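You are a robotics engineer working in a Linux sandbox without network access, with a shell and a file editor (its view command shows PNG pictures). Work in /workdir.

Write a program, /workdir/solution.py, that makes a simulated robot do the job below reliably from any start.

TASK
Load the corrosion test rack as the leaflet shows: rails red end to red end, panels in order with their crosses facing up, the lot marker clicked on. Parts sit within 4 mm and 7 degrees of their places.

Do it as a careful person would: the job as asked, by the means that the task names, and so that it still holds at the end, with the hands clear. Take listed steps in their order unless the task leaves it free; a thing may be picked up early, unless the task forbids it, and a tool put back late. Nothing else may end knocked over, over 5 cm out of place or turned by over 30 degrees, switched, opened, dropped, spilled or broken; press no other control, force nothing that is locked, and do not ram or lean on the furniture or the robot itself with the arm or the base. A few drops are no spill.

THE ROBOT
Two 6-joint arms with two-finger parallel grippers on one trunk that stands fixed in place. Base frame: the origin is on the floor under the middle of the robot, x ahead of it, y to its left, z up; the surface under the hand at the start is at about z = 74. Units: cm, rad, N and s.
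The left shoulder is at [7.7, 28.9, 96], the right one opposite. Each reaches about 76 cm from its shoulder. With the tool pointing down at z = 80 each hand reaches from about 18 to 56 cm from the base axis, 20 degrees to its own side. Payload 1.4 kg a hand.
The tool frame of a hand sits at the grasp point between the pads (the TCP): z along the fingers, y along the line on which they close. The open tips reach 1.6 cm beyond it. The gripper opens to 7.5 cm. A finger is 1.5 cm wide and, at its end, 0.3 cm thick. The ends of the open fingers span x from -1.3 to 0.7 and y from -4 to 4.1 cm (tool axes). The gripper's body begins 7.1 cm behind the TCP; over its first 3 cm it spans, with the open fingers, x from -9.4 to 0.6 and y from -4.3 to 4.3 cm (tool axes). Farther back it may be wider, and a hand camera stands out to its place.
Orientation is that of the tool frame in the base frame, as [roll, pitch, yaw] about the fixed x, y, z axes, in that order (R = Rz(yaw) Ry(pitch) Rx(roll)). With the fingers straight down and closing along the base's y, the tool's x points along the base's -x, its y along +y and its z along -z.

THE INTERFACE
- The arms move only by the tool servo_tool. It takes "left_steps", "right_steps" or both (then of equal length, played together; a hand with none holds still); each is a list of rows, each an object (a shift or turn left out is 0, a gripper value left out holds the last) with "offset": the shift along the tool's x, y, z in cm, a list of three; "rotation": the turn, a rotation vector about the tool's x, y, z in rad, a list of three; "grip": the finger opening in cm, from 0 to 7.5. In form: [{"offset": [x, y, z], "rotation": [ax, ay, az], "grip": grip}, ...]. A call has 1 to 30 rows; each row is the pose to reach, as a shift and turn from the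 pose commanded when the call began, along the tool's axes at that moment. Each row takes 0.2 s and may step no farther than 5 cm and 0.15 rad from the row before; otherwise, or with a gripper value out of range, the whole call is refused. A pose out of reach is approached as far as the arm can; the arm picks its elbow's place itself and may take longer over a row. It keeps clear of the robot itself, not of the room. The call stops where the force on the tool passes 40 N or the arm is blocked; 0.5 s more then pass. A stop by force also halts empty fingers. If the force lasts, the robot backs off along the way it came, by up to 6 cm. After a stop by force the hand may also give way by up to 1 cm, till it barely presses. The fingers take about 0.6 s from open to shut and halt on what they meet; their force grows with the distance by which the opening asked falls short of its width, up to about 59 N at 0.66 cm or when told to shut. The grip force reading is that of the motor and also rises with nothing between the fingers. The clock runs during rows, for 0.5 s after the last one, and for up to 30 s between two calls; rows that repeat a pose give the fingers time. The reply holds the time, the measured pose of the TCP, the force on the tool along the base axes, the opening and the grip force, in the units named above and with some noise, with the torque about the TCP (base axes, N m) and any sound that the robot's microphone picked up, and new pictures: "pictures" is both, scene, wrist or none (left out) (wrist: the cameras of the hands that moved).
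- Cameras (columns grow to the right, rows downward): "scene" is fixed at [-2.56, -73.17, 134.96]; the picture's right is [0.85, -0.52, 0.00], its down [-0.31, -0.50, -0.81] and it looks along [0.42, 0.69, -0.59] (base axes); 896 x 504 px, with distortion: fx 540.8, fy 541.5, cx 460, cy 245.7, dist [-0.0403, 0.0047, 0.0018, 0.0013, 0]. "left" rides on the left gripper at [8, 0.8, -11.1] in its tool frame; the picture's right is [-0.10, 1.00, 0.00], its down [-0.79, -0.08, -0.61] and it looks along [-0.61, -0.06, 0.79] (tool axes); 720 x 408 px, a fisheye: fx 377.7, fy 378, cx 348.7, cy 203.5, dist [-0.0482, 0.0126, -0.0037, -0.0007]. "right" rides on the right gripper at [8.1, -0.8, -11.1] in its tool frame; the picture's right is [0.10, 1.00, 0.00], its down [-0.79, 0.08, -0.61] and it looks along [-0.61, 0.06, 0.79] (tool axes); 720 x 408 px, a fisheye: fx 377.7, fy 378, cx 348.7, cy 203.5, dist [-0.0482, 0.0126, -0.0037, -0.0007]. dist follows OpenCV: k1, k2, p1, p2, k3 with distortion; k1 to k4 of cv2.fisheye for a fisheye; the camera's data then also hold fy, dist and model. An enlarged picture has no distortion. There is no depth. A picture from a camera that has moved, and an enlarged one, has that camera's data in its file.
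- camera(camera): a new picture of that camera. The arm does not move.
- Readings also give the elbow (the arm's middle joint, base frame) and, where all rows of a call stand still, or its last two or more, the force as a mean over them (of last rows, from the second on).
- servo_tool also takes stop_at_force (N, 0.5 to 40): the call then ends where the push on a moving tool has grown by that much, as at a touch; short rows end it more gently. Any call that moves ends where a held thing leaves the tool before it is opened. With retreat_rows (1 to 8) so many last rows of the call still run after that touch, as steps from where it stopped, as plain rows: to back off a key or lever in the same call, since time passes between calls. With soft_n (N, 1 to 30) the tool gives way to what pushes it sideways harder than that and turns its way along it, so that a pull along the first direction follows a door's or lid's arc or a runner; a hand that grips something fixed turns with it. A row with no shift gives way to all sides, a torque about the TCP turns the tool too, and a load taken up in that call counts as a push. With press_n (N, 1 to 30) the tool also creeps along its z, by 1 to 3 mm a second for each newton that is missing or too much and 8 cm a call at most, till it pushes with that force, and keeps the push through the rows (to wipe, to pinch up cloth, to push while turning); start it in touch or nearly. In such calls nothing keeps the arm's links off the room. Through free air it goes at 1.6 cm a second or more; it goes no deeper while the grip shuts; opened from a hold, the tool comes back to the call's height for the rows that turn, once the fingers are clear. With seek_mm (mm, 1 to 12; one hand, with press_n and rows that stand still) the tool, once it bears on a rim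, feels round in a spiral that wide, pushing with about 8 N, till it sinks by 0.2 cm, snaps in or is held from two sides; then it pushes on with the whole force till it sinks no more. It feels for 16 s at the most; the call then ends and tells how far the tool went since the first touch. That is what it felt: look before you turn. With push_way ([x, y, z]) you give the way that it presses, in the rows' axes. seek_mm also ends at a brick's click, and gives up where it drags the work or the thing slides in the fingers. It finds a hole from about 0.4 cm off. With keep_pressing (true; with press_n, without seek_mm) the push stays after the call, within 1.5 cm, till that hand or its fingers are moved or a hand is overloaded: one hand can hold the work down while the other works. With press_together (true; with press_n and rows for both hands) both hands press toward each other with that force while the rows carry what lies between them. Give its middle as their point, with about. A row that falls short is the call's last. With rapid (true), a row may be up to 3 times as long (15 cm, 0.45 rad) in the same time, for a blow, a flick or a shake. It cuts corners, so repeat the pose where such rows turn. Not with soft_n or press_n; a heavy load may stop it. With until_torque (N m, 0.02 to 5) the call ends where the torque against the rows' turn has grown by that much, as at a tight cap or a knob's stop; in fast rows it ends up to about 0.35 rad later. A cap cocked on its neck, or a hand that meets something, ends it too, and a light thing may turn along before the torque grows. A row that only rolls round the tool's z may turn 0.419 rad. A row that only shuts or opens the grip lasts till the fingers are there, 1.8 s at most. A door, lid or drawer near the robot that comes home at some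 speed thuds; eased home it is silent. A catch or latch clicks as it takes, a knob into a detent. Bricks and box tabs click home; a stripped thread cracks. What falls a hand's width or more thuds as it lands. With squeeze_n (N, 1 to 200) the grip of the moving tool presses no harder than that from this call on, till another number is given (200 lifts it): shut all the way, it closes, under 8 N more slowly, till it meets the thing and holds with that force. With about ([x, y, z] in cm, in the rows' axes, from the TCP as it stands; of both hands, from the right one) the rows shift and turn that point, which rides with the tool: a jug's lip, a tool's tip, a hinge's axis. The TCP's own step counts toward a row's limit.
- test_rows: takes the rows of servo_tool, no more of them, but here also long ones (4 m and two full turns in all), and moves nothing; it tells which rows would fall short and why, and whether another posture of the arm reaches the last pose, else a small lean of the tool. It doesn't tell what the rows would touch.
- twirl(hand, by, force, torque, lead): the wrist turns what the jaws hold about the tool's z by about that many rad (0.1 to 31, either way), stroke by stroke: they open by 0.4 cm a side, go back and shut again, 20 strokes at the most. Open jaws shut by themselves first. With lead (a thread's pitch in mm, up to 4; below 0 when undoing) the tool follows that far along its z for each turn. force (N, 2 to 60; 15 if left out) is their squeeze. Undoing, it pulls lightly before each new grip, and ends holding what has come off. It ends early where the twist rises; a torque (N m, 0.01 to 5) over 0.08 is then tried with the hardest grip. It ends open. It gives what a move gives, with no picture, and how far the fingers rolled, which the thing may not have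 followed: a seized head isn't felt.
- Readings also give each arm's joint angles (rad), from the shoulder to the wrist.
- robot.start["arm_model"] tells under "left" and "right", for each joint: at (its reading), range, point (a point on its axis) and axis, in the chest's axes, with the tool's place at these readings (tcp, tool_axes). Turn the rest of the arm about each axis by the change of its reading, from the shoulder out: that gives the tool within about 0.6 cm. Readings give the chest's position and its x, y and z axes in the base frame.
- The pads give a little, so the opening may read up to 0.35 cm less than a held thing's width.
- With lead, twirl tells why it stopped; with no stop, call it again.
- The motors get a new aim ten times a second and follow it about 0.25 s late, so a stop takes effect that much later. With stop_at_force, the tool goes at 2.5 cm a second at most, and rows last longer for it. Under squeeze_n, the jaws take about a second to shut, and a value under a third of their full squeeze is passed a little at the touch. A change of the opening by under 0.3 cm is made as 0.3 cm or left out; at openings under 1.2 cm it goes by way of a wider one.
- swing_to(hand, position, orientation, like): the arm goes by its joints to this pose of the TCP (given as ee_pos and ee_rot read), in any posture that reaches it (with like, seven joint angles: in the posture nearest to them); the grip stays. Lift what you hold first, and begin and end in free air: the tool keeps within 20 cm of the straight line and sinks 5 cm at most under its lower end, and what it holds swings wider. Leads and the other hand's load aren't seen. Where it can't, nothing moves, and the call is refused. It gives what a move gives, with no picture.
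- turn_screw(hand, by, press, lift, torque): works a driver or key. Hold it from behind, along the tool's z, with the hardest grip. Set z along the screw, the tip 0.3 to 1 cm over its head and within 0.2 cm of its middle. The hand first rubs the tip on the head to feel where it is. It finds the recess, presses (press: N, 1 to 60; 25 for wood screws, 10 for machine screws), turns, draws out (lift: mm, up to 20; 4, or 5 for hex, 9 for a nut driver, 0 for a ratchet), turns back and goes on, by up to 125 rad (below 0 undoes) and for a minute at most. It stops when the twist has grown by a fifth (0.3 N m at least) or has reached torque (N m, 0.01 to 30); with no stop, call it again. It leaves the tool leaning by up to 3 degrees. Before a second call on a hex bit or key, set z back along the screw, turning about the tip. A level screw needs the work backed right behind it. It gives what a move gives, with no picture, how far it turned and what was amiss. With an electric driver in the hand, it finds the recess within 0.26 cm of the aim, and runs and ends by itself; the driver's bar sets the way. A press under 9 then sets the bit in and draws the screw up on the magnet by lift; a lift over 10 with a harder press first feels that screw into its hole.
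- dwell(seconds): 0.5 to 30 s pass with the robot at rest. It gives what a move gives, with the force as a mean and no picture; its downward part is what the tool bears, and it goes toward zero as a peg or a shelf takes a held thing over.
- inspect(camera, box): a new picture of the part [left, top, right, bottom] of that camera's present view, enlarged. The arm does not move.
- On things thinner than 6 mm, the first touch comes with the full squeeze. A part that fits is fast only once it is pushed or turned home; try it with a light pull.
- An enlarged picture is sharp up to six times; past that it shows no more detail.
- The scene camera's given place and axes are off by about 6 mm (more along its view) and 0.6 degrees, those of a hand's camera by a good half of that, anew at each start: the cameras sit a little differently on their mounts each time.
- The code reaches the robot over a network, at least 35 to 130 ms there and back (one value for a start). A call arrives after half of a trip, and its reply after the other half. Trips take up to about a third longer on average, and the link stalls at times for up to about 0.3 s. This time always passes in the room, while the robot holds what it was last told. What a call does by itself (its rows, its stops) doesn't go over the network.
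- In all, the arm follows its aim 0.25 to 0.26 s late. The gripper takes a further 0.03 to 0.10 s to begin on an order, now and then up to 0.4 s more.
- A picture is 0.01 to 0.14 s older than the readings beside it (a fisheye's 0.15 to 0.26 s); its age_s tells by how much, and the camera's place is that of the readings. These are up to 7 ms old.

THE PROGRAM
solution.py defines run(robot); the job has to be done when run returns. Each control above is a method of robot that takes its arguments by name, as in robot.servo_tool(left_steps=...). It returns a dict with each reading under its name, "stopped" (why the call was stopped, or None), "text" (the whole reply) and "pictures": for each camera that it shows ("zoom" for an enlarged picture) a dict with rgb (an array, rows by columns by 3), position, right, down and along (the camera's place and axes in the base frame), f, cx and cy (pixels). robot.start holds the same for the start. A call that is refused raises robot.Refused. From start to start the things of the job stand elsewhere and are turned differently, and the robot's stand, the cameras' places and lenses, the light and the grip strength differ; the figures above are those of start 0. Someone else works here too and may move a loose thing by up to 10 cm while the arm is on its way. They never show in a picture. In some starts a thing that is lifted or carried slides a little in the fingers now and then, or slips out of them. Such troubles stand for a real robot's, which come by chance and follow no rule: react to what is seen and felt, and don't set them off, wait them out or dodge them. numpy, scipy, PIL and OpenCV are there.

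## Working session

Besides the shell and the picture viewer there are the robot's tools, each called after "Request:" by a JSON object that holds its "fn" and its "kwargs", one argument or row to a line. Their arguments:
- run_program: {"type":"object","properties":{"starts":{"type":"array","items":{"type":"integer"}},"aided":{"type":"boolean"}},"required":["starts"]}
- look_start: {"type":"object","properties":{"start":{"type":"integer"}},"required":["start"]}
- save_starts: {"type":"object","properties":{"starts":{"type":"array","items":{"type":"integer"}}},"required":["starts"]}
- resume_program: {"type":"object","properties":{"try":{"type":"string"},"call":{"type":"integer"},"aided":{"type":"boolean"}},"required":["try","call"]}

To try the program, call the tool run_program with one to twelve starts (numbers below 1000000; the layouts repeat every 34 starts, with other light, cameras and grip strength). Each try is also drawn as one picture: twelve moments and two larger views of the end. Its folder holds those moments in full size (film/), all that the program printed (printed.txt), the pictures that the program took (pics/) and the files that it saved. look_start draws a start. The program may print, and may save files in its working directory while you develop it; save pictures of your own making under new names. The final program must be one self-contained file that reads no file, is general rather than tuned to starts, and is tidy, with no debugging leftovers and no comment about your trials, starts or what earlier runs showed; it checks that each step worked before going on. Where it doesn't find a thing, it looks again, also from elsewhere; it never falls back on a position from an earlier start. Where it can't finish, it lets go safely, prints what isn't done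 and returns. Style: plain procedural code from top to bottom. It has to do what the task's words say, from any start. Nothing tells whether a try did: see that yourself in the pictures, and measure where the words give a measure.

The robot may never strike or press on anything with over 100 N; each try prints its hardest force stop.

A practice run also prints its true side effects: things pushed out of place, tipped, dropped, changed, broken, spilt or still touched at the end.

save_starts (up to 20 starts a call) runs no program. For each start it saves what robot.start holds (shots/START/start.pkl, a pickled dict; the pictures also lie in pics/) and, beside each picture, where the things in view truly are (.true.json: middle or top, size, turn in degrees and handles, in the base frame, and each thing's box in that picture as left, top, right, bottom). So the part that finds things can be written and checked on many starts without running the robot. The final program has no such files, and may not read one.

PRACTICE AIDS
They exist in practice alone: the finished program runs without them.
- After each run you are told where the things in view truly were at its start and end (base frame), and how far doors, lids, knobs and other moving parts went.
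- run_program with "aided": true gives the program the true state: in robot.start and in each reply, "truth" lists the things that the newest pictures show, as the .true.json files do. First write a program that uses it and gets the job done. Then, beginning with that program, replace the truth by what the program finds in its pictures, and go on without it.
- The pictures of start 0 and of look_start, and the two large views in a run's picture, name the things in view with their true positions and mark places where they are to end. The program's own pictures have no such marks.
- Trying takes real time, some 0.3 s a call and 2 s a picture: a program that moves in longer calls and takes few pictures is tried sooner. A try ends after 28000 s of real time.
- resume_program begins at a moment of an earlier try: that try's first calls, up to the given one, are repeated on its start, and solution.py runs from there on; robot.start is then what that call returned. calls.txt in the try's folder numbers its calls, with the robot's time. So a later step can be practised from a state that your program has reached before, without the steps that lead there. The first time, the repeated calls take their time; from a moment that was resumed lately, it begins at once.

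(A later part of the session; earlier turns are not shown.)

View /workdir/my/m.png

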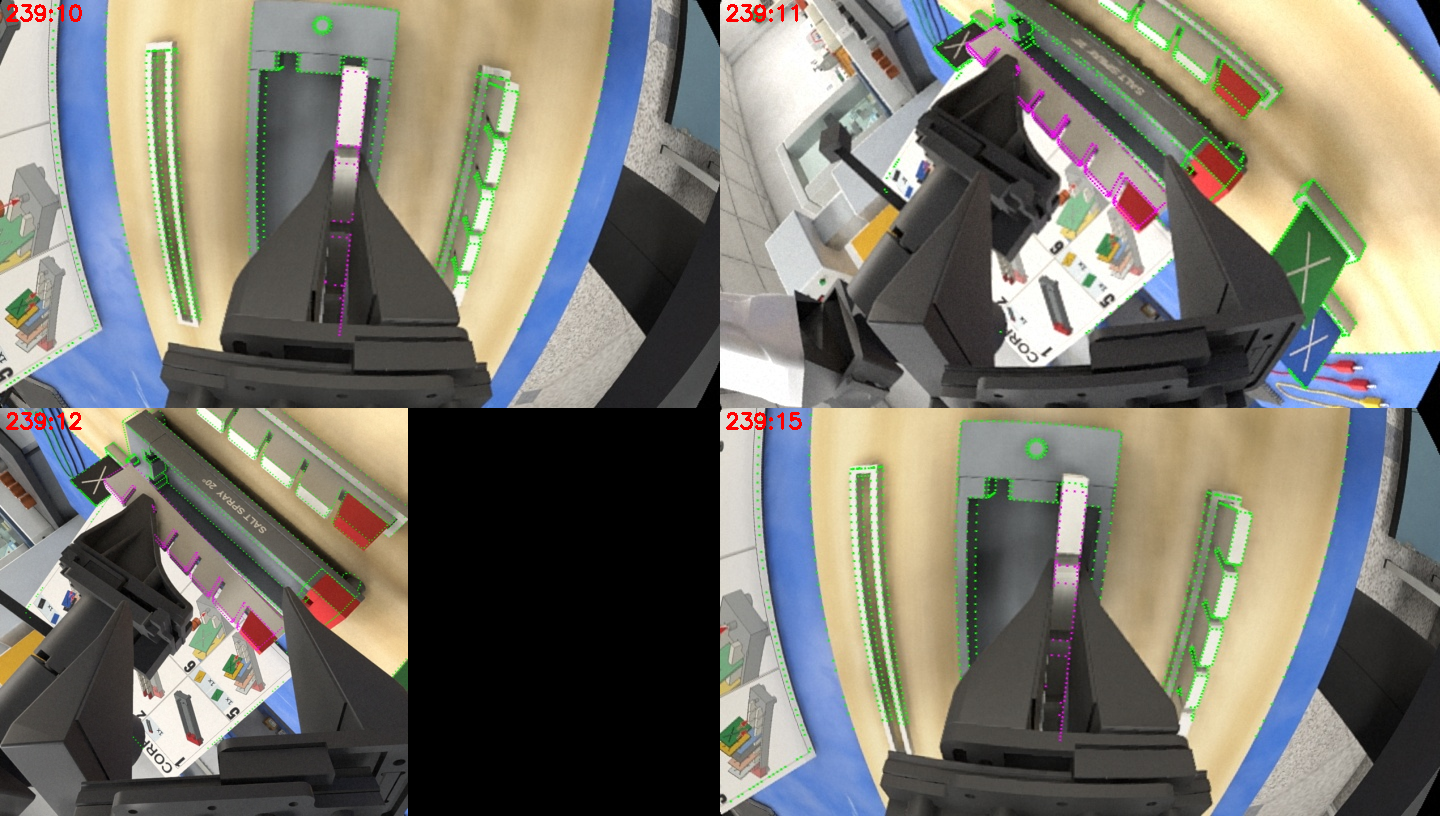

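```bash
cd /workdir && cat src/10_head.py src/20_shapes.py src/30_arm.py | grep -v '#DBG'
```

```text
"""Loads the corrosion test rack: two rails, six panels and the lot marker.

The program keeps a 3-D model of the kit and fits its edges to the pictures. That tells where
the things lie, where a hand truly is and how a part sits in the fingers. Grasps and paths are
chosen against the same model. Lengths are in cm; a pose is a 4 x 4 matrix.
"""
from itertools import islice

import cv2
import numpy as np
from numpy.linalg import inv, norm
from scipy.optimize import linear_sum_assignment
from scipy.spatial import ConvexHull
from scipy.spatial.transform import Rotation

HANDS = ('left', 'right')
OTHER = {'left': 'right', 'right': 'left'}
PANELS = ('zinc', 'copper', 'black', 'blue', 'yellow', 'green')  # from the red end, as in the leaflet
RAILS = ('first rail', 'second rail')
ORDER = RAILS + PANELS + ('marker',)
TABLE_Z, BOARD_Z = 74.0, 75.2
X, Y, Z = np.eye(3)

STATE = {}   # the robot, the scene camera and other things that are learned as the job goes on
ARMS = {}    # for each hand: its readings, what it holds and how far the readings are off
THINGS = {}  # for each thing that has been found: its kind, its pose and the hand that holds it
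TINTS = {}   # for each camera: its colour cast
CACHE = {}
RANDOM = np.random.default_rng(0)


# ---------------------------------------------------------------- poses

def frame(shift=(0, 0, 0), turn=(0, 0, 0)):
    """A pose from a shift and a rotation vector; either may be a stack."""
    shift, turn = np.broadcast_arrays(np.asarray(shift, float), np.asarray(turn, float))
    pose = np.zeros(shift.shape[:-1] + (4, 4))
    pose[..., :3, :3] = Rotation.from_rotvec(turn.reshape(-1, 3).copy()).as_matrix().reshape(shift.shape + (3,))
    pose[..., :3, 3] = shift
    pose[..., 3, 3] = 1
    return pose


def from_axes(y, z, origin):
    pose = np.eye(4)
    pose[:3] = np.column_stack([np.cross(y, z), y, z, origin])
    return pose


def turn_of(pose):
    return Rotation.from_matrix(pose[..., :3, :3].reshape(-1, 3, 3)).as_rotvec().reshape(pose.shape[:-2] + (3,))


def apply(pose, points):
    return np.asarray(points, float) @ np.swapaxes(pose[..., :3, :3], -1, -2) + pose[..., None, :3, 3]


def shifted(pose, shift):
    return frame(shift) @ pose


def moved(pose, change):
    """The pose after a shift and a turn about its own origin, both in base axes."""
    new = frame(turn=change[..., 3:]) @ pose
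    new[..., :3, 3] = pose[..., :3, 3] + change[..., :3]
    return new


def change_of(old, new):
    return np.concatenate([new[..., :3, 3] - old[..., :3, 3], turn_of(new @ inv(old))], -1)


def apart(one, other):
    """The distance and the angle between two poses."""
    change = change_of(one, other)
    return norm(change[..., :3], axis=-1), norm(change[..., 3:], axis=-1)


def unit(vectors):
    return vectors / np.maximum(norm(vectors, axis=-1, keepdims=True), 1e-9)


def in_parts(work, stack, size=400):
    """Works through a long stack part by part, which takes little memory."""
    return np.concatenate([work(stack[first:first + size]) for first in range(0, len(stack), size)])


def cached(key, make):
    if key not in CACHE:
        CACHE[key] = make()
    return CACHE[key]


# ---------------------------------------------------------------- shapes
# A shape is a list of convex solids, each with its paint. Base and rail have their red end at -x,
# a panel has its cross at +x, and the marker has its hole at -z.

LEAN, SAG = np.radians(20), np.radians(2.3)  # of a slot, and of a panel that rests in it beyond that
SLOTS = -7.381 + 2.897 * np.arange(6)  # along a rail, at its top
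SLOT_FLOOR, RACK_FLOOR, RACK_TOP, PEG_X = 1.34, 1.55, 3.4, 11.4
PANEL_HOLDERS = ((3, -27), (10, 19), (10, -19), (3, 27), (-4, -19), (-4, 19))  # on the board
RAIL_HOLDERS = (-7.5, 11.5)
FINGER = ((1.46, -0.67, 0.54, 0.0, 0.29), (-1.24, -2.93, 0.65, 0.06, 0.74), (-5.5, -7.24, 0.6, 0.45, 2.5))


def block(x0, x1, y0, y1, z0, z1):
    return [(x, y, z) for x in (x0, x1) for y in (y0, y1) for z in (z0, z1)]


def lathe(x, y, rings, sides=16):
    return [(x + r * np.cos(a), y + r * np.sin(a), z) for r, z in rings for a in np.arange(sides) * 2 * np.pi / sides]


def holder_solids(x, y, outer, inner, height):
    walls = [block(x + s * inner[0], x + s * outer[0], y - outer[1], y + outer[1], 0, height) for s in (-1, 1)]
    walls += [block(x - inner[0], x + inner[0], y + s * inner[1], y + s * outer[1], 0, height) for s in (-1, 1)]
    return [(wall, 'white') for wall in walls]


def board_solids():
    solids = [(block(-16, 16, -35, 35, TABLE_Z - BOARD_Z, 0), 'wood')]
    for x, y in PANEL_HOLDERS:
        solids += holder_solids(x, y, (0.703, 3.103), (0.178, 2.56), 1.42)
    for x in RAIL_HOLDERS:
        solids += holder_solids(x, 0, (0.882, 10.48), (0.469, 10.07), 0.72)
    return solids


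def base_solids():
    low, top, edge = RACK_FLOOR, RACK_TOP, RACK_TOP - 0.15
    teeth = [[(t * y, z) for t in (-1, 1) for y, z in ((1.063, low), (1.063, edge), (0.92, top))]]
    teeth += [[(t * y, z) for y, z in ((3.275, low), (3.275, top), (2.08, top), (1.937, edge), (1.937, low))]
              for t in (-1, 1)]
    solids = [(block(-12.467, 12.467, -3.275, 3.275, 0.95, low), 'grey'),
              (lathe(PEG_X, 0, ((0.4, top), (0.4, 4.3), (0.3, 4.4))), 'grey')]
    for s, paint in ((-1, 'red'), (1, 'grey')):
        solids.append((block(s * 10.067, s * 12.467, -3.275, 3.275, low, top), paint))
        solids += [([(s * x, y, z) for x in (9.186, 10.067) for y, z in tooth], paint) for tooth in teeth]
        solids.append((block(-9.186, 9.186, s * 2.778, s * 3.275, low, top), 'grey'))
        solids += [(lathe(s * 11.43, y, ((0.77, 0), (0.77, 0.95)), 12), 'grey') for y in (-2.42, 2.42)]
    return solids


def rail_solids():
    def wall(slot, side):
        return [(slot + (3 - z) * np.tan(LEAN) + side * half, z) for half, z in ((0.2, SLOT_FLOOR), (0.2, 2.84), (0.33, 3))]

    starts = [[(-10, SLOT_FLOOR), (-10, 3)]] + [wall(slot, 1) for slot in SLOTS]
    ends = [wall(slot, -1) for slot in SLOTS] + [[(10, SLOT_FLOOR), (10, 3)]]
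    teeth = [[(x, y, z) for x, z in start + end for y in (-0.4, 0.4)] for start, end in zip(starts, ends)]
    return [(teeth[0], 'red')] + [(solid, 'white') for solid in teeth[1:] + [block(-10, 10, -0.4, 0.4, 0, SLOT_FLOOR)]]


def finger_solids(opening):
    solids = []
    for s in (-1, 1):
        cuts = [block(x0, x1, s * (opening / 2 + y0), s * (opening / 2 + y1), z, z)[::2] for z, x0, x1, y0, y1 in FINGER]
        solids += [(cuts[0] + cuts[1], 'dark'), (cuts[1] + cuts[2], 'dark')]
    return solids


def palm_solids(opening):
    roots = [block(-9.4, 0.9, s * (opening / 2 - 0.1), s * (opening / 2 + 2.7), -7.2, -5.4) for s in (-1, 1)]
    return [(solid, 'dark') for solid in roots + [block(-9.4, 0.6, -5, 5, -10, -6.7)]]


SOLIDS = {
    'board': board_solids,
    'base': base_solids,
    'rail': rail_solids,
    'fingers': finger_solids,
    'palm': palm_solids,
    'panel': lambda: [(block(-0.15, 0.15, -2.5, 2.5, 0, 7.5), 'coat')],
    'marker': lambda: [(lathe(0, 0, ((0.84, -1.3), (0.9, -1.24), (0.9, 1.24), (0.84, 1.3)), 24), 'orange')],
    'leaflet': lambda: [([(x + d, y, z) for x, z in ((0, 0), (14.6, 26.5)) for d in (0, 0.2) for y in (-21, 21)], 'paper'),
                        (block(0.3, 19.3, -21, 21, 0, 0.2), 'paper')],
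    'chest': lambda: [(block(-7.7, 17, -43.5, 43.5, 80, 86), 'dark'), (lathe(-5, 0, ((3, 86), (3, 170)), 8), 'dark')],
    'link': lambda length, radius: [(lathe(0, 0, ((radius, -radius), (radius, length + radius)), 8), 'dark')],
}


def shape(kind, *sizes):
    """The solids of a kind of thing as sets of planes, and points along their edges."""
    def make():
        solids, points, ways = [], [], []
        for corners, paint in SOLIDS[kind](*sizes):
            corners = np.array(corners, float)
            hull = ConvexHull(corners)
            same = np.abs(hull.equations[:, None] - hull.equations).max(-1) < 1e-3
            planes = hull.equations[~np.tril(same, -1).any(1)]
            middle = corners.mean(0)
            solids.append(dict(planes=planes, paint=paint, middle=middle, radius=norm(corners - middle, axis=1).max()))
            corners = corners[hull.vertices]
            on = (np.abs(corners @ planes[:, :3].T + planes[:, 3]) < 2e-3).astype(int)
            for a, b in corners[np.argwhere(np.triu(on @ on.T >= 2, 1))]:
                length = norm(b - a)
                count = max(1, int(length / (0.22 * max(1, np.sqrt(length / 5)))))
                points += [a + (b - a) * (k + 0.5) / count for k in range(count)]
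                ways += [(b - a) / length] * count
        return dict(solids=solids, points=np.array(points), ways=np.array(ways))
    return cached(('shape', kind) + sizes, make)


def seat_pose(name, side=1):
    """Where a part belongs, in the frame of the base."""
    if name in RAILS:
        return frame((0, 1.5 * side, RACK_FLOOR))
    if name in PANELS:
        foot = SLOT_FLOOR + 0.05
        return frame((SLOTS[PANELS.index(name)] + (3 - foot) * np.tan(LEAN), 0, RACK_FLOOR + foot), -LEAN * Y)
    return frame((PEG_X, 0, RACK_TOP + 1.3))


# ---------------------------------------------------------------- arm geometry and clearance

SIDE = {'left': 1.0, 'right': -1.0}
LOWEST = np.array([-2.583, -1.535, 0.035, -1.535, 0.035, -2.059])
HIGHEST = np.array([3.019, 2.059, 3.054, 1.535, 3.106, 2.059])
SHOULDER_OUT, UPPER_ARM, FOREARM, ELBOW_BEND, WRIST, TOOL_LENGTH, TOOL_OFFSET = 2.0, 26.4, 25.22, 0.2404, 7.39, 16.65, 4.4


def arm_axis(hand):
    return np.array([6.0, 30.0 * SIDE[hand], 96.0])


def in_plane(azimuth, angle):
    """The direction at an angle from upright, in the plane of an arm."""
    return np.stack([np.sin(angle) * np.cos(azimuth), np.sin(angle) * np.sin(azimuth), np.cos(angle)], -1)


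def forward(hand, joints):
    """The tool's pose, the places of shoulder, elbow, wrist and hub, and the axis of the hub."""
    q, side = np.moveaxis(np.asarray(joints, float), -1, 0), SIDE[hand]
    azimuth, pitch = -side * q[0], q[1] + q[2] + q[3]
    shoulder = arm_axis(hand) + SHOULDER_OUT * in_plane(azimuth, 0 * pitch + np.pi / 2)
    elbow = shoulder + UPPER_ARM * in_plane(azimuth, q[1])
    wrist = elbow + FOREARM * in_plane(azimuth, q[1] + q[2] - ELBOW_BEND)
    along, inward = in_plane(azimuth, pitch), in_plane(azimuth, pitch + np.pi / 2)
    across, hub = np.cross(along, inward), wrist + WRIST * along
    swing, roll = (side * (q[4] - np.pi / 2))[..., None], (-side * q[5])[..., None]
    z = np.cos(swing) * along + np.sin(swing) * across
    x = np.cos(roll) * inward + np.sin(roll) * np.cross(z, inward)
    pose = np.zeros(pitch.shape + (4, 4))
    pose[..., :3, :] = np.stack([x, np.cross(z, x), z, hub + TOOL_LENGTH * z + TOOL_OFFSET * x], -1)
    pose[..., 3, 3] = 1
    return pose, (shoulder, elbow, wrist, hub, inward)


def solve(hand, pose):
    """The joint angles for a tool pose, and the room left to the nearest limit (below 0: out of reach)."""
    side, x, z = SIDE[hand], pose[..., :3, 0], pose[..., :3, 2]
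    hub = pose[..., :3, 3] - TOOL_LENGTH * z - TOOL_OFFSET * x - arm_axis(hand)
    azimuth = np.arctan2(hub[..., 1], hub[..., 0])
    outward = in_plane(azimuth, 0 * azimuth + np.pi / 2)
    swing = np.arcsin(np.clip((z * np.cross(Z, outward)).sum(-1), -1, 1))
    pitch = np.arctan2((z * outward).sum(-1), z[..., 2]) % (2 * np.pi)
    out = np.hypot(hub[..., 0], hub[..., 1]) - SHOULDER_OUT - WRIST * np.sin(pitch)
    up = hub[..., 2] - WRIST * np.cos(pitch)
    span = np.hypot(out, up)
    bend = np.arccos(np.clip((span ** 2 - UPPER_ARM ** 2 - FOREARM ** 2) / (2 * UPPER_ARM * FOREARM), -1, 1))
    lift = np.arctan2(out, up) - np.arctan2(FOREARM * np.sin(bend), UPPER_ARM + FOREARM * np.cos(bend))
    inward = in_plane(azimuth, pitch + np.pi / 2)
    roll = np.arctan2((x * np.cross(z, inward)).sum(-1), (x * inward).sum(-1))
    elbow = bend + ELBOW_BEND
    joints = np.stack([-side * azimuth, lift, elbow, pitch - lift - elbow, np.pi / 2 + side * swing, -side * roll], -1)
    return joints, np.minimum(np.minimum(joints - LOWEST, HIGHEST - joints).min(-1), 0.1 * (UPPER_ARM + FOREARM - span))


def hand_balls(opening):
    """Balls (x, y, z, radius) that cover a hand, with more margin the farther they are from the tips."""
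    def make():
        balls, z, cuts = [], FINGER[0][0] - 0.17, np.array(FINGER[::-1]).T
        while z > -7:
            x0, x1, y0, y1 = (np.interp(z, cuts[0], row) for row in cuts[1:])
            r = (y1 - y0) / 2
            for x in np.linspace(x0 + r, x1 - r, min(4, int((x1 - x0) / (2 * r)) + 1)):
                balls += [(x, s * (opening / 2 + y0 + r), z, 1.1 * r + 0.02) for s in (-1, 1)]
            z -= max(2.2 * r, 0.5)
        balls += [(x, y, -8.4, 2.1) for x in np.linspace(-8, -0.8, 4) for y in np.linspace(-3.6, 3.6, 4)]
        balls += [(-8.6, y, -7, 1.6) for y in np.linspace(-3.6, 3.6, 6)]
        balls += [(-TOOL_OFFSET, 0, z, 3.7) for z in (-12, -15, -18)]
        return np.array(balls + [(8.8, 0, -12.1, 2.8), (5, 0, -12.8, 1.8), (1.5, 0, -13, 2)])
    return cached(('hand', round(opening, 1)), make)


def jaw_balls():
    """Balls along both rims of the space between the fingers, where nothing else may be as they shut."""
    cuts = np.array(FINGER[::-1]).T
    return np.array([(np.interp(z, cuts[0], rim), 0, z, 0.3) for z in np.arange(0, -5.5, -0.4) for rim in cuts[1:3]])


def part_balls(kind, hold):
    """Balls that cover a part, in the frame that holds it."""
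    if kind == 'rail':
        balls = [(x, 0, z, 0.45) for x in np.linspace(-9.6, 9.6, 13) for z in (0.4, 2.6)]
    elif kind == 'panel':
        balls = [(0, y, z, 0.25) for y in np.linspace(-2.35, 2.35, 4) for z in np.linspace(0.15, 7.35, 6)]
    elif kind == 'base':
        balls = [(x, y, z, 0.8) for x in np.linspace(-11.7, 11.7, 13) for y in (-2.5, 2.5) for z in (0.8, 2.6)]
    else:
        balls = [(0, 0, z, 1.0) for z in (-0.5, 0.5)]
    balls = np.array(balls)
    return np.column_stack([apply(hold, balls[:, :3]), balls[:, 3]])


def arm_balls(hand, joints, balls):
    """The given balls of a hand and those of its arm, in the base frame."""
    tool, (shoulder, elbow, wrist, hub, inward) = forward(hand, joints)
    links = [(shoulder + (elbow - shoulder) * t, 6) for t in (0.5, 0.75, 1)]
    links += [(elbow + (wrist - elbow) * t, 5) for t in (0.25, 0.5, 0.75, 1)]
    links += [(hub - 5 * inward, 4.2), ((hub + wrist) / 2 - 4 * inward, 4.2)]
    centres = np.concatenate([apply(tool, balls[:, :3]), np.stack([centre for centre, _ in links], -2)], -2)
    return centres.astype(np.float32), np.concatenate([balls[:, 3], [r for _, r in links]]).astype(np.float32)


BOXES = {
    'board': [(-16, 16, -35, 35, -2, 0)] + [(x - 0.7, x + 0.7, y - 3.1, y + 3.1, 0, 1.42) for x, y in PANEL_HOLDERS]
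    + [(x - 0.88, x + 0.88, -10.5, 10.5, 0, 0.72) for x in RAIL_HOLDERS],
    'base': [(-12.5, 12.5, -3.3, 3.3, 0, RACK_FLOOR), (11, 11.8, -0.4, 0.4, 0, 4.4),
             (-12.5, -9.2, -3.3, 3.3, 0, RACK_TOP), (9.2, 12.5, -3.3, 3.3, 0, RACK_TOP),
             (-12.5, 12.5, -3.3, -2.78, 0, RACK_TOP), (-12.5, 12.5, 2.78, 3.3, 0, RACK_TOP)],
    'rail': [(-10, 10, -0.4, 0.4, 0, 3)],
    'panel': [(-0.15, 0.15, -2.5, 2.5, 0, 7.5)],
    'marker': [(-0.9, 0.9, -0.9, 0.9, -1.3, 1.3)],
}


def boxes_of(kind, pose):
    """Boxes that cover a thing, each as a pose and half sizes."""
    if kind == 'leaflet':
        return [(pose @ frame(turn=0.504 * Y) @ frame((5, 0, 15)), np.array([5.2, 21.5, 15.8]))]
    spans = np.array(BOXES[kind], float).reshape(-1, 3, 2)
    return [(pose @ frame(span.mean(1)), np.ptp(span, axis=1) / 2) for span in spans]


def obstacles(skip=()):
    boxes = [(frame((0, 0, TABLE_Z - 50)), np.array([200, 200, 50])),
             (frame((4.6, 0, 83)), np.array([12.8, 44, 3.6])), (frame((-5, 0, 130)), np.array([4, 4, 45]))]
    for name, thing in THINGS.items():
        if name not in skip and not thing['hand']:
            boxes += boxes_of(thing['kind'], thing['pose'])
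    return boxes + STATE['last seen']


def box_gaps(centres, radii, boxes, far=4.0):
    """For each set of balls, the gap to the nearest box, up to a limit."""
    gaps = np.full(centres.shape[:-2], far)
    low, high = centres.reshape(-1, 3).min(0) - far - radii.max(), centres.reshape(-1, 3).max(0) + far + radii.max()
    for pose, half in boxes:
        reach = np.abs(pose[:3, :3]) @ half
        if (pose[:3, 3] + reach > low).all() and (pose[:3, 3] - reach < high).all():
            pose = pose.astype(np.float32)
            out = np.abs((centres - pose[:3, 3]) @ pose[:3, :3]) - half.astype(np.float32)
            inside = np.minimum(np.maximum(np.maximum(out[..., 0], out[..., 1]), out[..., 2]), 0)
            np.maximum(out, 0, out=out)
            gaps = np.minimum(gaps, (np.sqrt(np.einsum('...i,...i', out, out)) + inside - radii).min(-1))
    return gaps


def arm_gaps(hand, joints, balls, boxes):
    """The gap between an arm and the boxes, or between its hand and its own shoulder if that is less."""
    centres, radii = arm_balls(hand, joints, balls)
    gaps = box_gaps(centres, radii, boxes)
    for own in (arm_axis(hand) - 5 * Z, arm_axis(hand) + Z, (centres[..., -9:-8, :] + arm_axis(hand)) / 2, centres[..., -9:-8, :]):
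        gaps = np.minimum(gaps, (norm(centres[..., :-9, :] - np.float32(own), axis=-1) - radii[:-9]).min(-1) - 6)
    return gaps


def ball_gaps(one, other):
    """The gap between two sets of balls, each given as centres and radii; the first may be a stack."""
    a, b = one[0] - other[0][0], other[0] - other[0][0]
    squares = (a * a).sum(-1)[..., None] + (b * b).sum(-1) - 2 * a @ b.T
    return ((np.sqrt(np.maximum(squares, 0)) - other[1]).min(-1) - one[1]).min(-1)
```

```bash
cd /workdir && cat src/40_motion.py | grep -v '#DBG'
```

```text
# ---------------------------------------------------------------- moving the arms
# The readings are some millimetres and degrees off the true pose. Every picture from a hand tells
# that error at one pose, and a linear model (joint offsets, sag, a skewed tool) carries it to others.

FIX_WEIGHTS = np.array([10, 10, 10, 250, 250, 250])


class Stuck(Exception):
    """A step that cannot be done as planned."""


def note(reply):
    for hand, arm in ARMS.items():
        if hand + '_ee_pos' in reply:
            arm['read'] = frame(reply[hand + '_ee_pos'], Rotation.from_euler('xyz', reply[hand + '_ee_rot']).as_rotvec())
            arm['opening'], arm['force'] = reply[hand + '_opening'], np.array(reply[hand + '_wrist_force'])
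    STATE['clicked'] = STATE.get('clicked') or any(word in str(reply.get('heard')) for word in ('snap', 'click'))
    carry_along()
    return reply


def error_terms(hand, read):
    _, (shoulder, elbow, wrist, hub, inward) = forward(hand, solve(hand, read)[0])
    across, z = unit(np.cross(Z, shoulder - arm_axis(hand))), read[..., :3, 2]
    axes = np.stack([0 * z + Z, across, across, across, inward, z], -2)
    points = np.stack([0 * z + arm_axis(hand), shoulder, elbow, wrist, hub, hub], -2)
    by_joint = np.swapaxes(np.concatenate([np.cross(axes, read[..., None, :3, 3] - points), axes], -1), -1, -2)
    torque = sum(np.cross(axes, place[..., None, :] - points)[..., 2] * mass * (np.arange(6) < last)
                 for place, mass, last in ((elbow, 0.5, 2), (wrist, 1.0, 3), (hub + 8 * z, 0.7, 5)))
    in_tool, in_room = np.zeros_like(by_joint), 0 * by_joint + np.diag([0.7, 0.7, 0.3, 0.004, 0.004, 0.01])
    in_tool[..., :3, :3], in_tool[..., 3:, 3:] = 0.1 * read[..., :3, :3], 0.03 * read[..., :3, :3]
    return np.concatenate([0.03 * by_joint, (by_joint * torque[..., None, :])[..., 1:5] / [3000, 2000, 400, 300], in_tool, in_room], -1)


def reading_error(hand, read):
    arm = ARMS[hand]
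    distance, angle = apart(arm['fix'], read)
    return error_terms(hand, read) @ arm['model'] + arm['rest'] * np.exp(-(distance / 15) ** 2 - (angle / 0.6) ** 2)[..., None]


def reading_doubt(hand):
    """The covariance of the error that is still left in the hand's pose."""
    terms = error_terms(hand, ARMS[hand]['read'])
    return terms @ inv(ARMS[hand]['normal']) @ terms.T + np.diag(1.5 / FIX_WEIGHTS) ** 2


def learn_error(hand, true, weight=1.0):
    arm = ARMS[hand]
    terms, error = error_terms(hand, arm['read']), change_of(arm['read'], true)
    distance, angle = apart(arm['fix'], arm['read'])
    weights = (FIX_WEIGHTS * weight * (0.3 if distance < 3 and angle < 0.1 else 1.0)) ** 2
    arm['normal'] += terms.T * weights @ terms
    arm['sum'] += terms.T * weights @ error
    arm['model'] = np.linalg.solve(arm['normal'], arm['sum'])
    arm['fix'], arm['rest'] = arm['read'], error - terms @ arm['model']
    carry_along()


def tool_pose(hand):
    return moved(ARMS[hand]['read'], reading_error(hand, ARMS[hand]['read']))


def reading_for(hand, true):
    read = true
    for _ in range(3 if true.ndim == 2 else 1):
        read = moved(true, -reading_error(hand, read))
    return read


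def carry_along():
    for thing in THINGS.values():
        if thing['hand']:
            thing['pose'] = tool_pose(thing['hand']) @ thing['hold']
        elif thing['seated']:
            thing['pose'] = THINGS['base']['pose'] @ thing['seat'] if 'base' in THINGS else np.eye(4)


def load_of(hand):
    return next((name for name, thing in THINGS.items() if thing['hand'] == hand), None)


def middle_of(thing):
    return apply(thing['pose'], [thing['shape']['points'].mean(0)])[0]


def lose(name, complaint='the %s is not where it was'):
    """Forgets a thing that is not where it should be; the search for it begins there."""
    lost = STATE['lost'] = THINGS.pop(name)
    group = [lost] + [thing for thing in THINGS.values() if thing['seated'] and name == 'base']
    STATE['last seen'] = [box for thing in group if not thing['hand'] for box in boxes_of(thing['kind'], thing['pose'])]
    carry_along()
    raise Stuck(complaint % name)


def is_empty(hand, width):
    return ARMS[hand]['opening'] < max(width - 0.45, 0.1)


def rows_for(hand, poses):
    """The rows that lead through poses; their rotation vectors run on smoothly past half a turn."""
    steps = inv(ARMS[hand]['order']) @ poses
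    turns = turn_of(steps)
    for before, turn in zip(turns, turns[1:]):
        if norm(turn - before) > np.pi:
            turn -= 2 * np.pi * unit(turn)
    return [dict(offset=step[:3, 3].tolist(), rotation=turn.tolist()) for step, turn in zip(steps, turns)]


def follow(hand, path, share=0.1, **options):
    """Plays a list of poses, given as readings, keeps track of the pose that is commanded, and tells whether it got through.

    The given share of the arm's lag at the end is made up for in the moves that follow."""
    arm, load = ARMS[hand], load_of(hand)
    for first in range(0, len(path), 28):
        part = np.array(path[first:first + 28])
        rows = rows_for(hand, part)
        reply = note(STATE['robot'].servo_tool(**{hand + '_steps': rows + rows[-1:]}, **options))
        stopped = reply['stopped'] or 'out of reach' in reply['text']
        if stopped:
            passed = np.array([pose for a, b in zip([arm['order'], *part], part) for pose in line(a, b, 0.05)])
            distances, angles = apart(passed, arm['read'])
            nearest = (distances + 10 * angles).argmin()
            arm['order'] = passed[nearest] if distances[nearest] < 0.6 and angles[nearest] < 0.03 else arm['read']
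        else:
            arm['order'] = moved(part[-1], np.dot(share, change_of(part[-1], arm['read'])) * (first + 28 >= len(path)))
        if load and is_empty(hand, THINGS[load]['width']):
            if is_empty(hand, 0):
                lose(load)
            THINGS[load].update(width=arm['opening'], askew=True)
            raise Stuck('the %s has turned in the fingers' % load)
        if stopped:
            return False
    return True


def line(start, goal, step=1.5):
    change = change_of(start, goal)
    count = int(max(1, np.ceil(norm(change[:3]) / step), np.ceil(norm(change[3:]) / min(0.08, step / 10))))
    return [moved(start, change * (k + 1) / count) for k in range(count)]


def move_line(hand, goal, step=1.5, **options):
    return follow(hand, line(ARMS[hand]['order'], reading_for(hand, goal), step), **options)


def feel_along(hand, goals, slack=0.45, steer=0 * X):
    """Goes through poses in short steps; gives up, and says so, where something holds the tool back.

    The arm's lag is made up for only along the direction to steer in."""
    share = np.pad(0.5 * np.outer(steer, steer), (0, 3))
    for start, goal in zip([tool_pose(hand), *goals], goals):
        for pose in line(start, goal, 0.6):
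            if not move_line(hand, pose, 0.25, share=share, stop_at_force=35) or apart(tool_pose(hand), pose)[0] > slack:
                return False
    return True


def set_grip(hand, opening, rows=2, **options):
    steps = [dict(grip=float(np.clip(opening, 0, 7.5)))] * rows
    reply = note(STATE['robot'].servo_tool(**{hand + '_steps': steps}, **options))
    return reply


def carried_balls(hand):
    name, balls = load_of(hand), hand_balls(ARMS[hand]['opening'])
    return np.vstack([balls, part_balls(THINGS[name]['kind'], THINGS[name]['hold'])]) if name else balls


def free_space(hand, joints):
    """The gap between an arm, with its load, and all else, for a stack of joint angles."""
    other = OTHER[hand]
    own = arm_balls(hand, joints, carried_balls(hand))
    others = arm_balls(other, solve(other, tool_pose(other))[0], carried_balls(other))
    gaps = arm_gaps(hand, joints, carried_balls(hand), obstacles())
    near = (norm(own[0] - others[0][0], axis=-1).min(-1) < 30) | (ball_gaps(own, (others[0][-9:], others[1][-9:])) < 5)
    if near.any():
        gaps[near] = np.minimum(gaps[near], ball_gaps((own[0][near], own[1]), others))
    hub = forward(hand, joints)[1][3] - arm_axis(hand)
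    return np.minimum(gaps, (hub * in_plane(-SIDE[hand] * joints[..., 0], 0 * joints[..., 0] + np.pi / 2)).sum(-1) - 10)


def between(hand, here, there, spacing):
    """Joint angles on the line from here to there, so close that no part of the hand moves farther than the spacing."""
    poses = forward(hand, np.linspace(here, there, 9))[0]
    distances, angles = apart(poses[:-1], poses[1:])
    return np.linspace(here, there, 2 + int(8.4 * np.maximum(distances, 27 * angles).max() / spacing))[1:]


def routes(hand, start, goal):
    """Clear ways from start to goal, as joint angles to pass through, the plainest first. Where need be they rise at both ends."""
    ends = np.array([start, goal])
    end_gaps, end_poses = free_space(hand, ends), forward(hand, ends)[0]
    if end_gaps[1] < -0.5:
        return

    def clear(joints, margin):
        distances = norm(forward(hand, joints)[0][..., None, :3, 3] - end_poses[:, :3, 3], axis=-1)
        return (free_space(hand, joints) >= np.minimum((end_gaps - 0.25 + 0.1 * distances).min(-1), margin)).all(-1)

    if clear(between(hand, start, goal, 1.2), 3.5):
        yield ends
    for noise, margin in ((0.03, 3.5), (0.15, 3.5), (0.3, 3.5), (0.15, 2), (0.3, 2), (0.5, 2), (0.5, 2), (0.7, 2), (0.3, 1.2), (0.5, 1.2)):
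        lifts = RANDOM.uniform(0, 10, (40, 2, 1)) * (Z + RANDOM.normal(size=(40, 2, 3)) * noise)
        lifted, room = solve(hand, shifted(end_poses, lifts))
        lifted = np.where(room[..., None] > 0.03, lifted, ends)
        vias = lifted[:, :1] + np.diff(lifted, axis=1) * np.sort(RANDOM.uniform(0, 1, (40, 2, 1)), 1)
        vias += noise * ((RANDOM.normal(size=(40, 1, 6)) + 0.4 * RANDOM.normal(size=(40, 2, 6))) * [0.5, 1, 1, 1, 0.7, 0.7] - [0, 0.7, 0, 0, 0, 0])
        vias = np.clip(vias, LOWEST + [0.1, 0.1, 0.4, 0.1, 0.3, 0.1], HIGHEST - 0.1)
        ways = np.concatenate([np.tile(start, (40, 1, 1)), lifted[:, :1], vias, lifted[:, 1:], np.tile(goal, (40, 1, 1))], 1)
        ways = ways[clear(np.linspace(ways[:, :-1], ways[:, 1:], 5, False, axis=2).reshape(40, -1, 6), margin)]
        for way in ways[np.argsort(norm(np.diff(ways, axis=1), axis=-1).sum(1))][:8]:
            if clear(np.vstack([between(hand, here, there, 1.2) for here, there in zip(way, way[1:])]), margin):
                yield way


def can_follow(hand, path):
    """Asks the robot whether it can follow a path, short of the last step."""
    some = path[np.unique(np.linspace(0, max(len(path) - 3, 0), 30).round().astype(int))]
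    text = STATE['robot'].test_rows(**{hand + '_steps': rows_for(hand, some)})['text']
    return 'fall short' not in text


def try_travel(hand, goal):
    """Takes the tool to a pose through free air, and tells whether there was a way."""
    start, end = solve(hand, np.array([tool_pose(hand), goal]))[0]
    ends, room = solve(hand, np.array([ARMS[hand]['order'], reading_for(hand, goal)]))
    for corners in islice(routes(hand, start, end), 20 if room[1] > -0.02 else 0):
        corners = corners + np.linspace(ends[0] - start, ends[1] - end, len(corners))
        corners[1:] = np.clip(corners[1:], LOWEST + [0.02, 0.02, 0.3, 0.02, 0.02, 0.02], HIGHEST - 0.02)
        legs = [np.vstack([between(hand, here, there, 3.5), there]) for here, there in zip(corners, corners[1:])]
        path = forward(hand, np.vstack(legs))[0]
        if can_follow(hand, path):
            follow(hand, path)
            distance, angle = apart(ARMS[hand]['read'], path[-1])
            if distance > 2.5 or angle > 0.1:
                ARMS[hand]['order'] = ARMS[hand]['read']
                raise Stuck('the %s hand was stopped on its way' % hand)
            return True
    return False


def make_room(hand):
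    """Moves a hand that is near the other a short way off, to where it is clear of everything."""
    here, other = tool_pose(hand), tool_pose(OTHER[hand])
    goals = moved(np.tile(here, (300, 1, 1)), RANDOM.normal(size=(300, 6)) * (6, 6, 4, 0.12, 0.12, 0.12))
    joints, room = solve(hand, goals)
    goals = goals[(room > 0.1) & (free_space(hand, joints) > 3.5)]
    if apart(here, other)[0] < 35 and len(goals):
        gains = apart(goals, other)[0] - 0.5 * apart(goals, here)[0]
        any(try_travel(hand, goal) for goal in goals[np.argsort(-gains)[:3]])


def travel(hand, goal):
    if not try_travel(hand, goal):
        make_room(OTHER[hand])
        make_room(hand)
        raise Stuck('no clear way for the %s hand' % hand)
```

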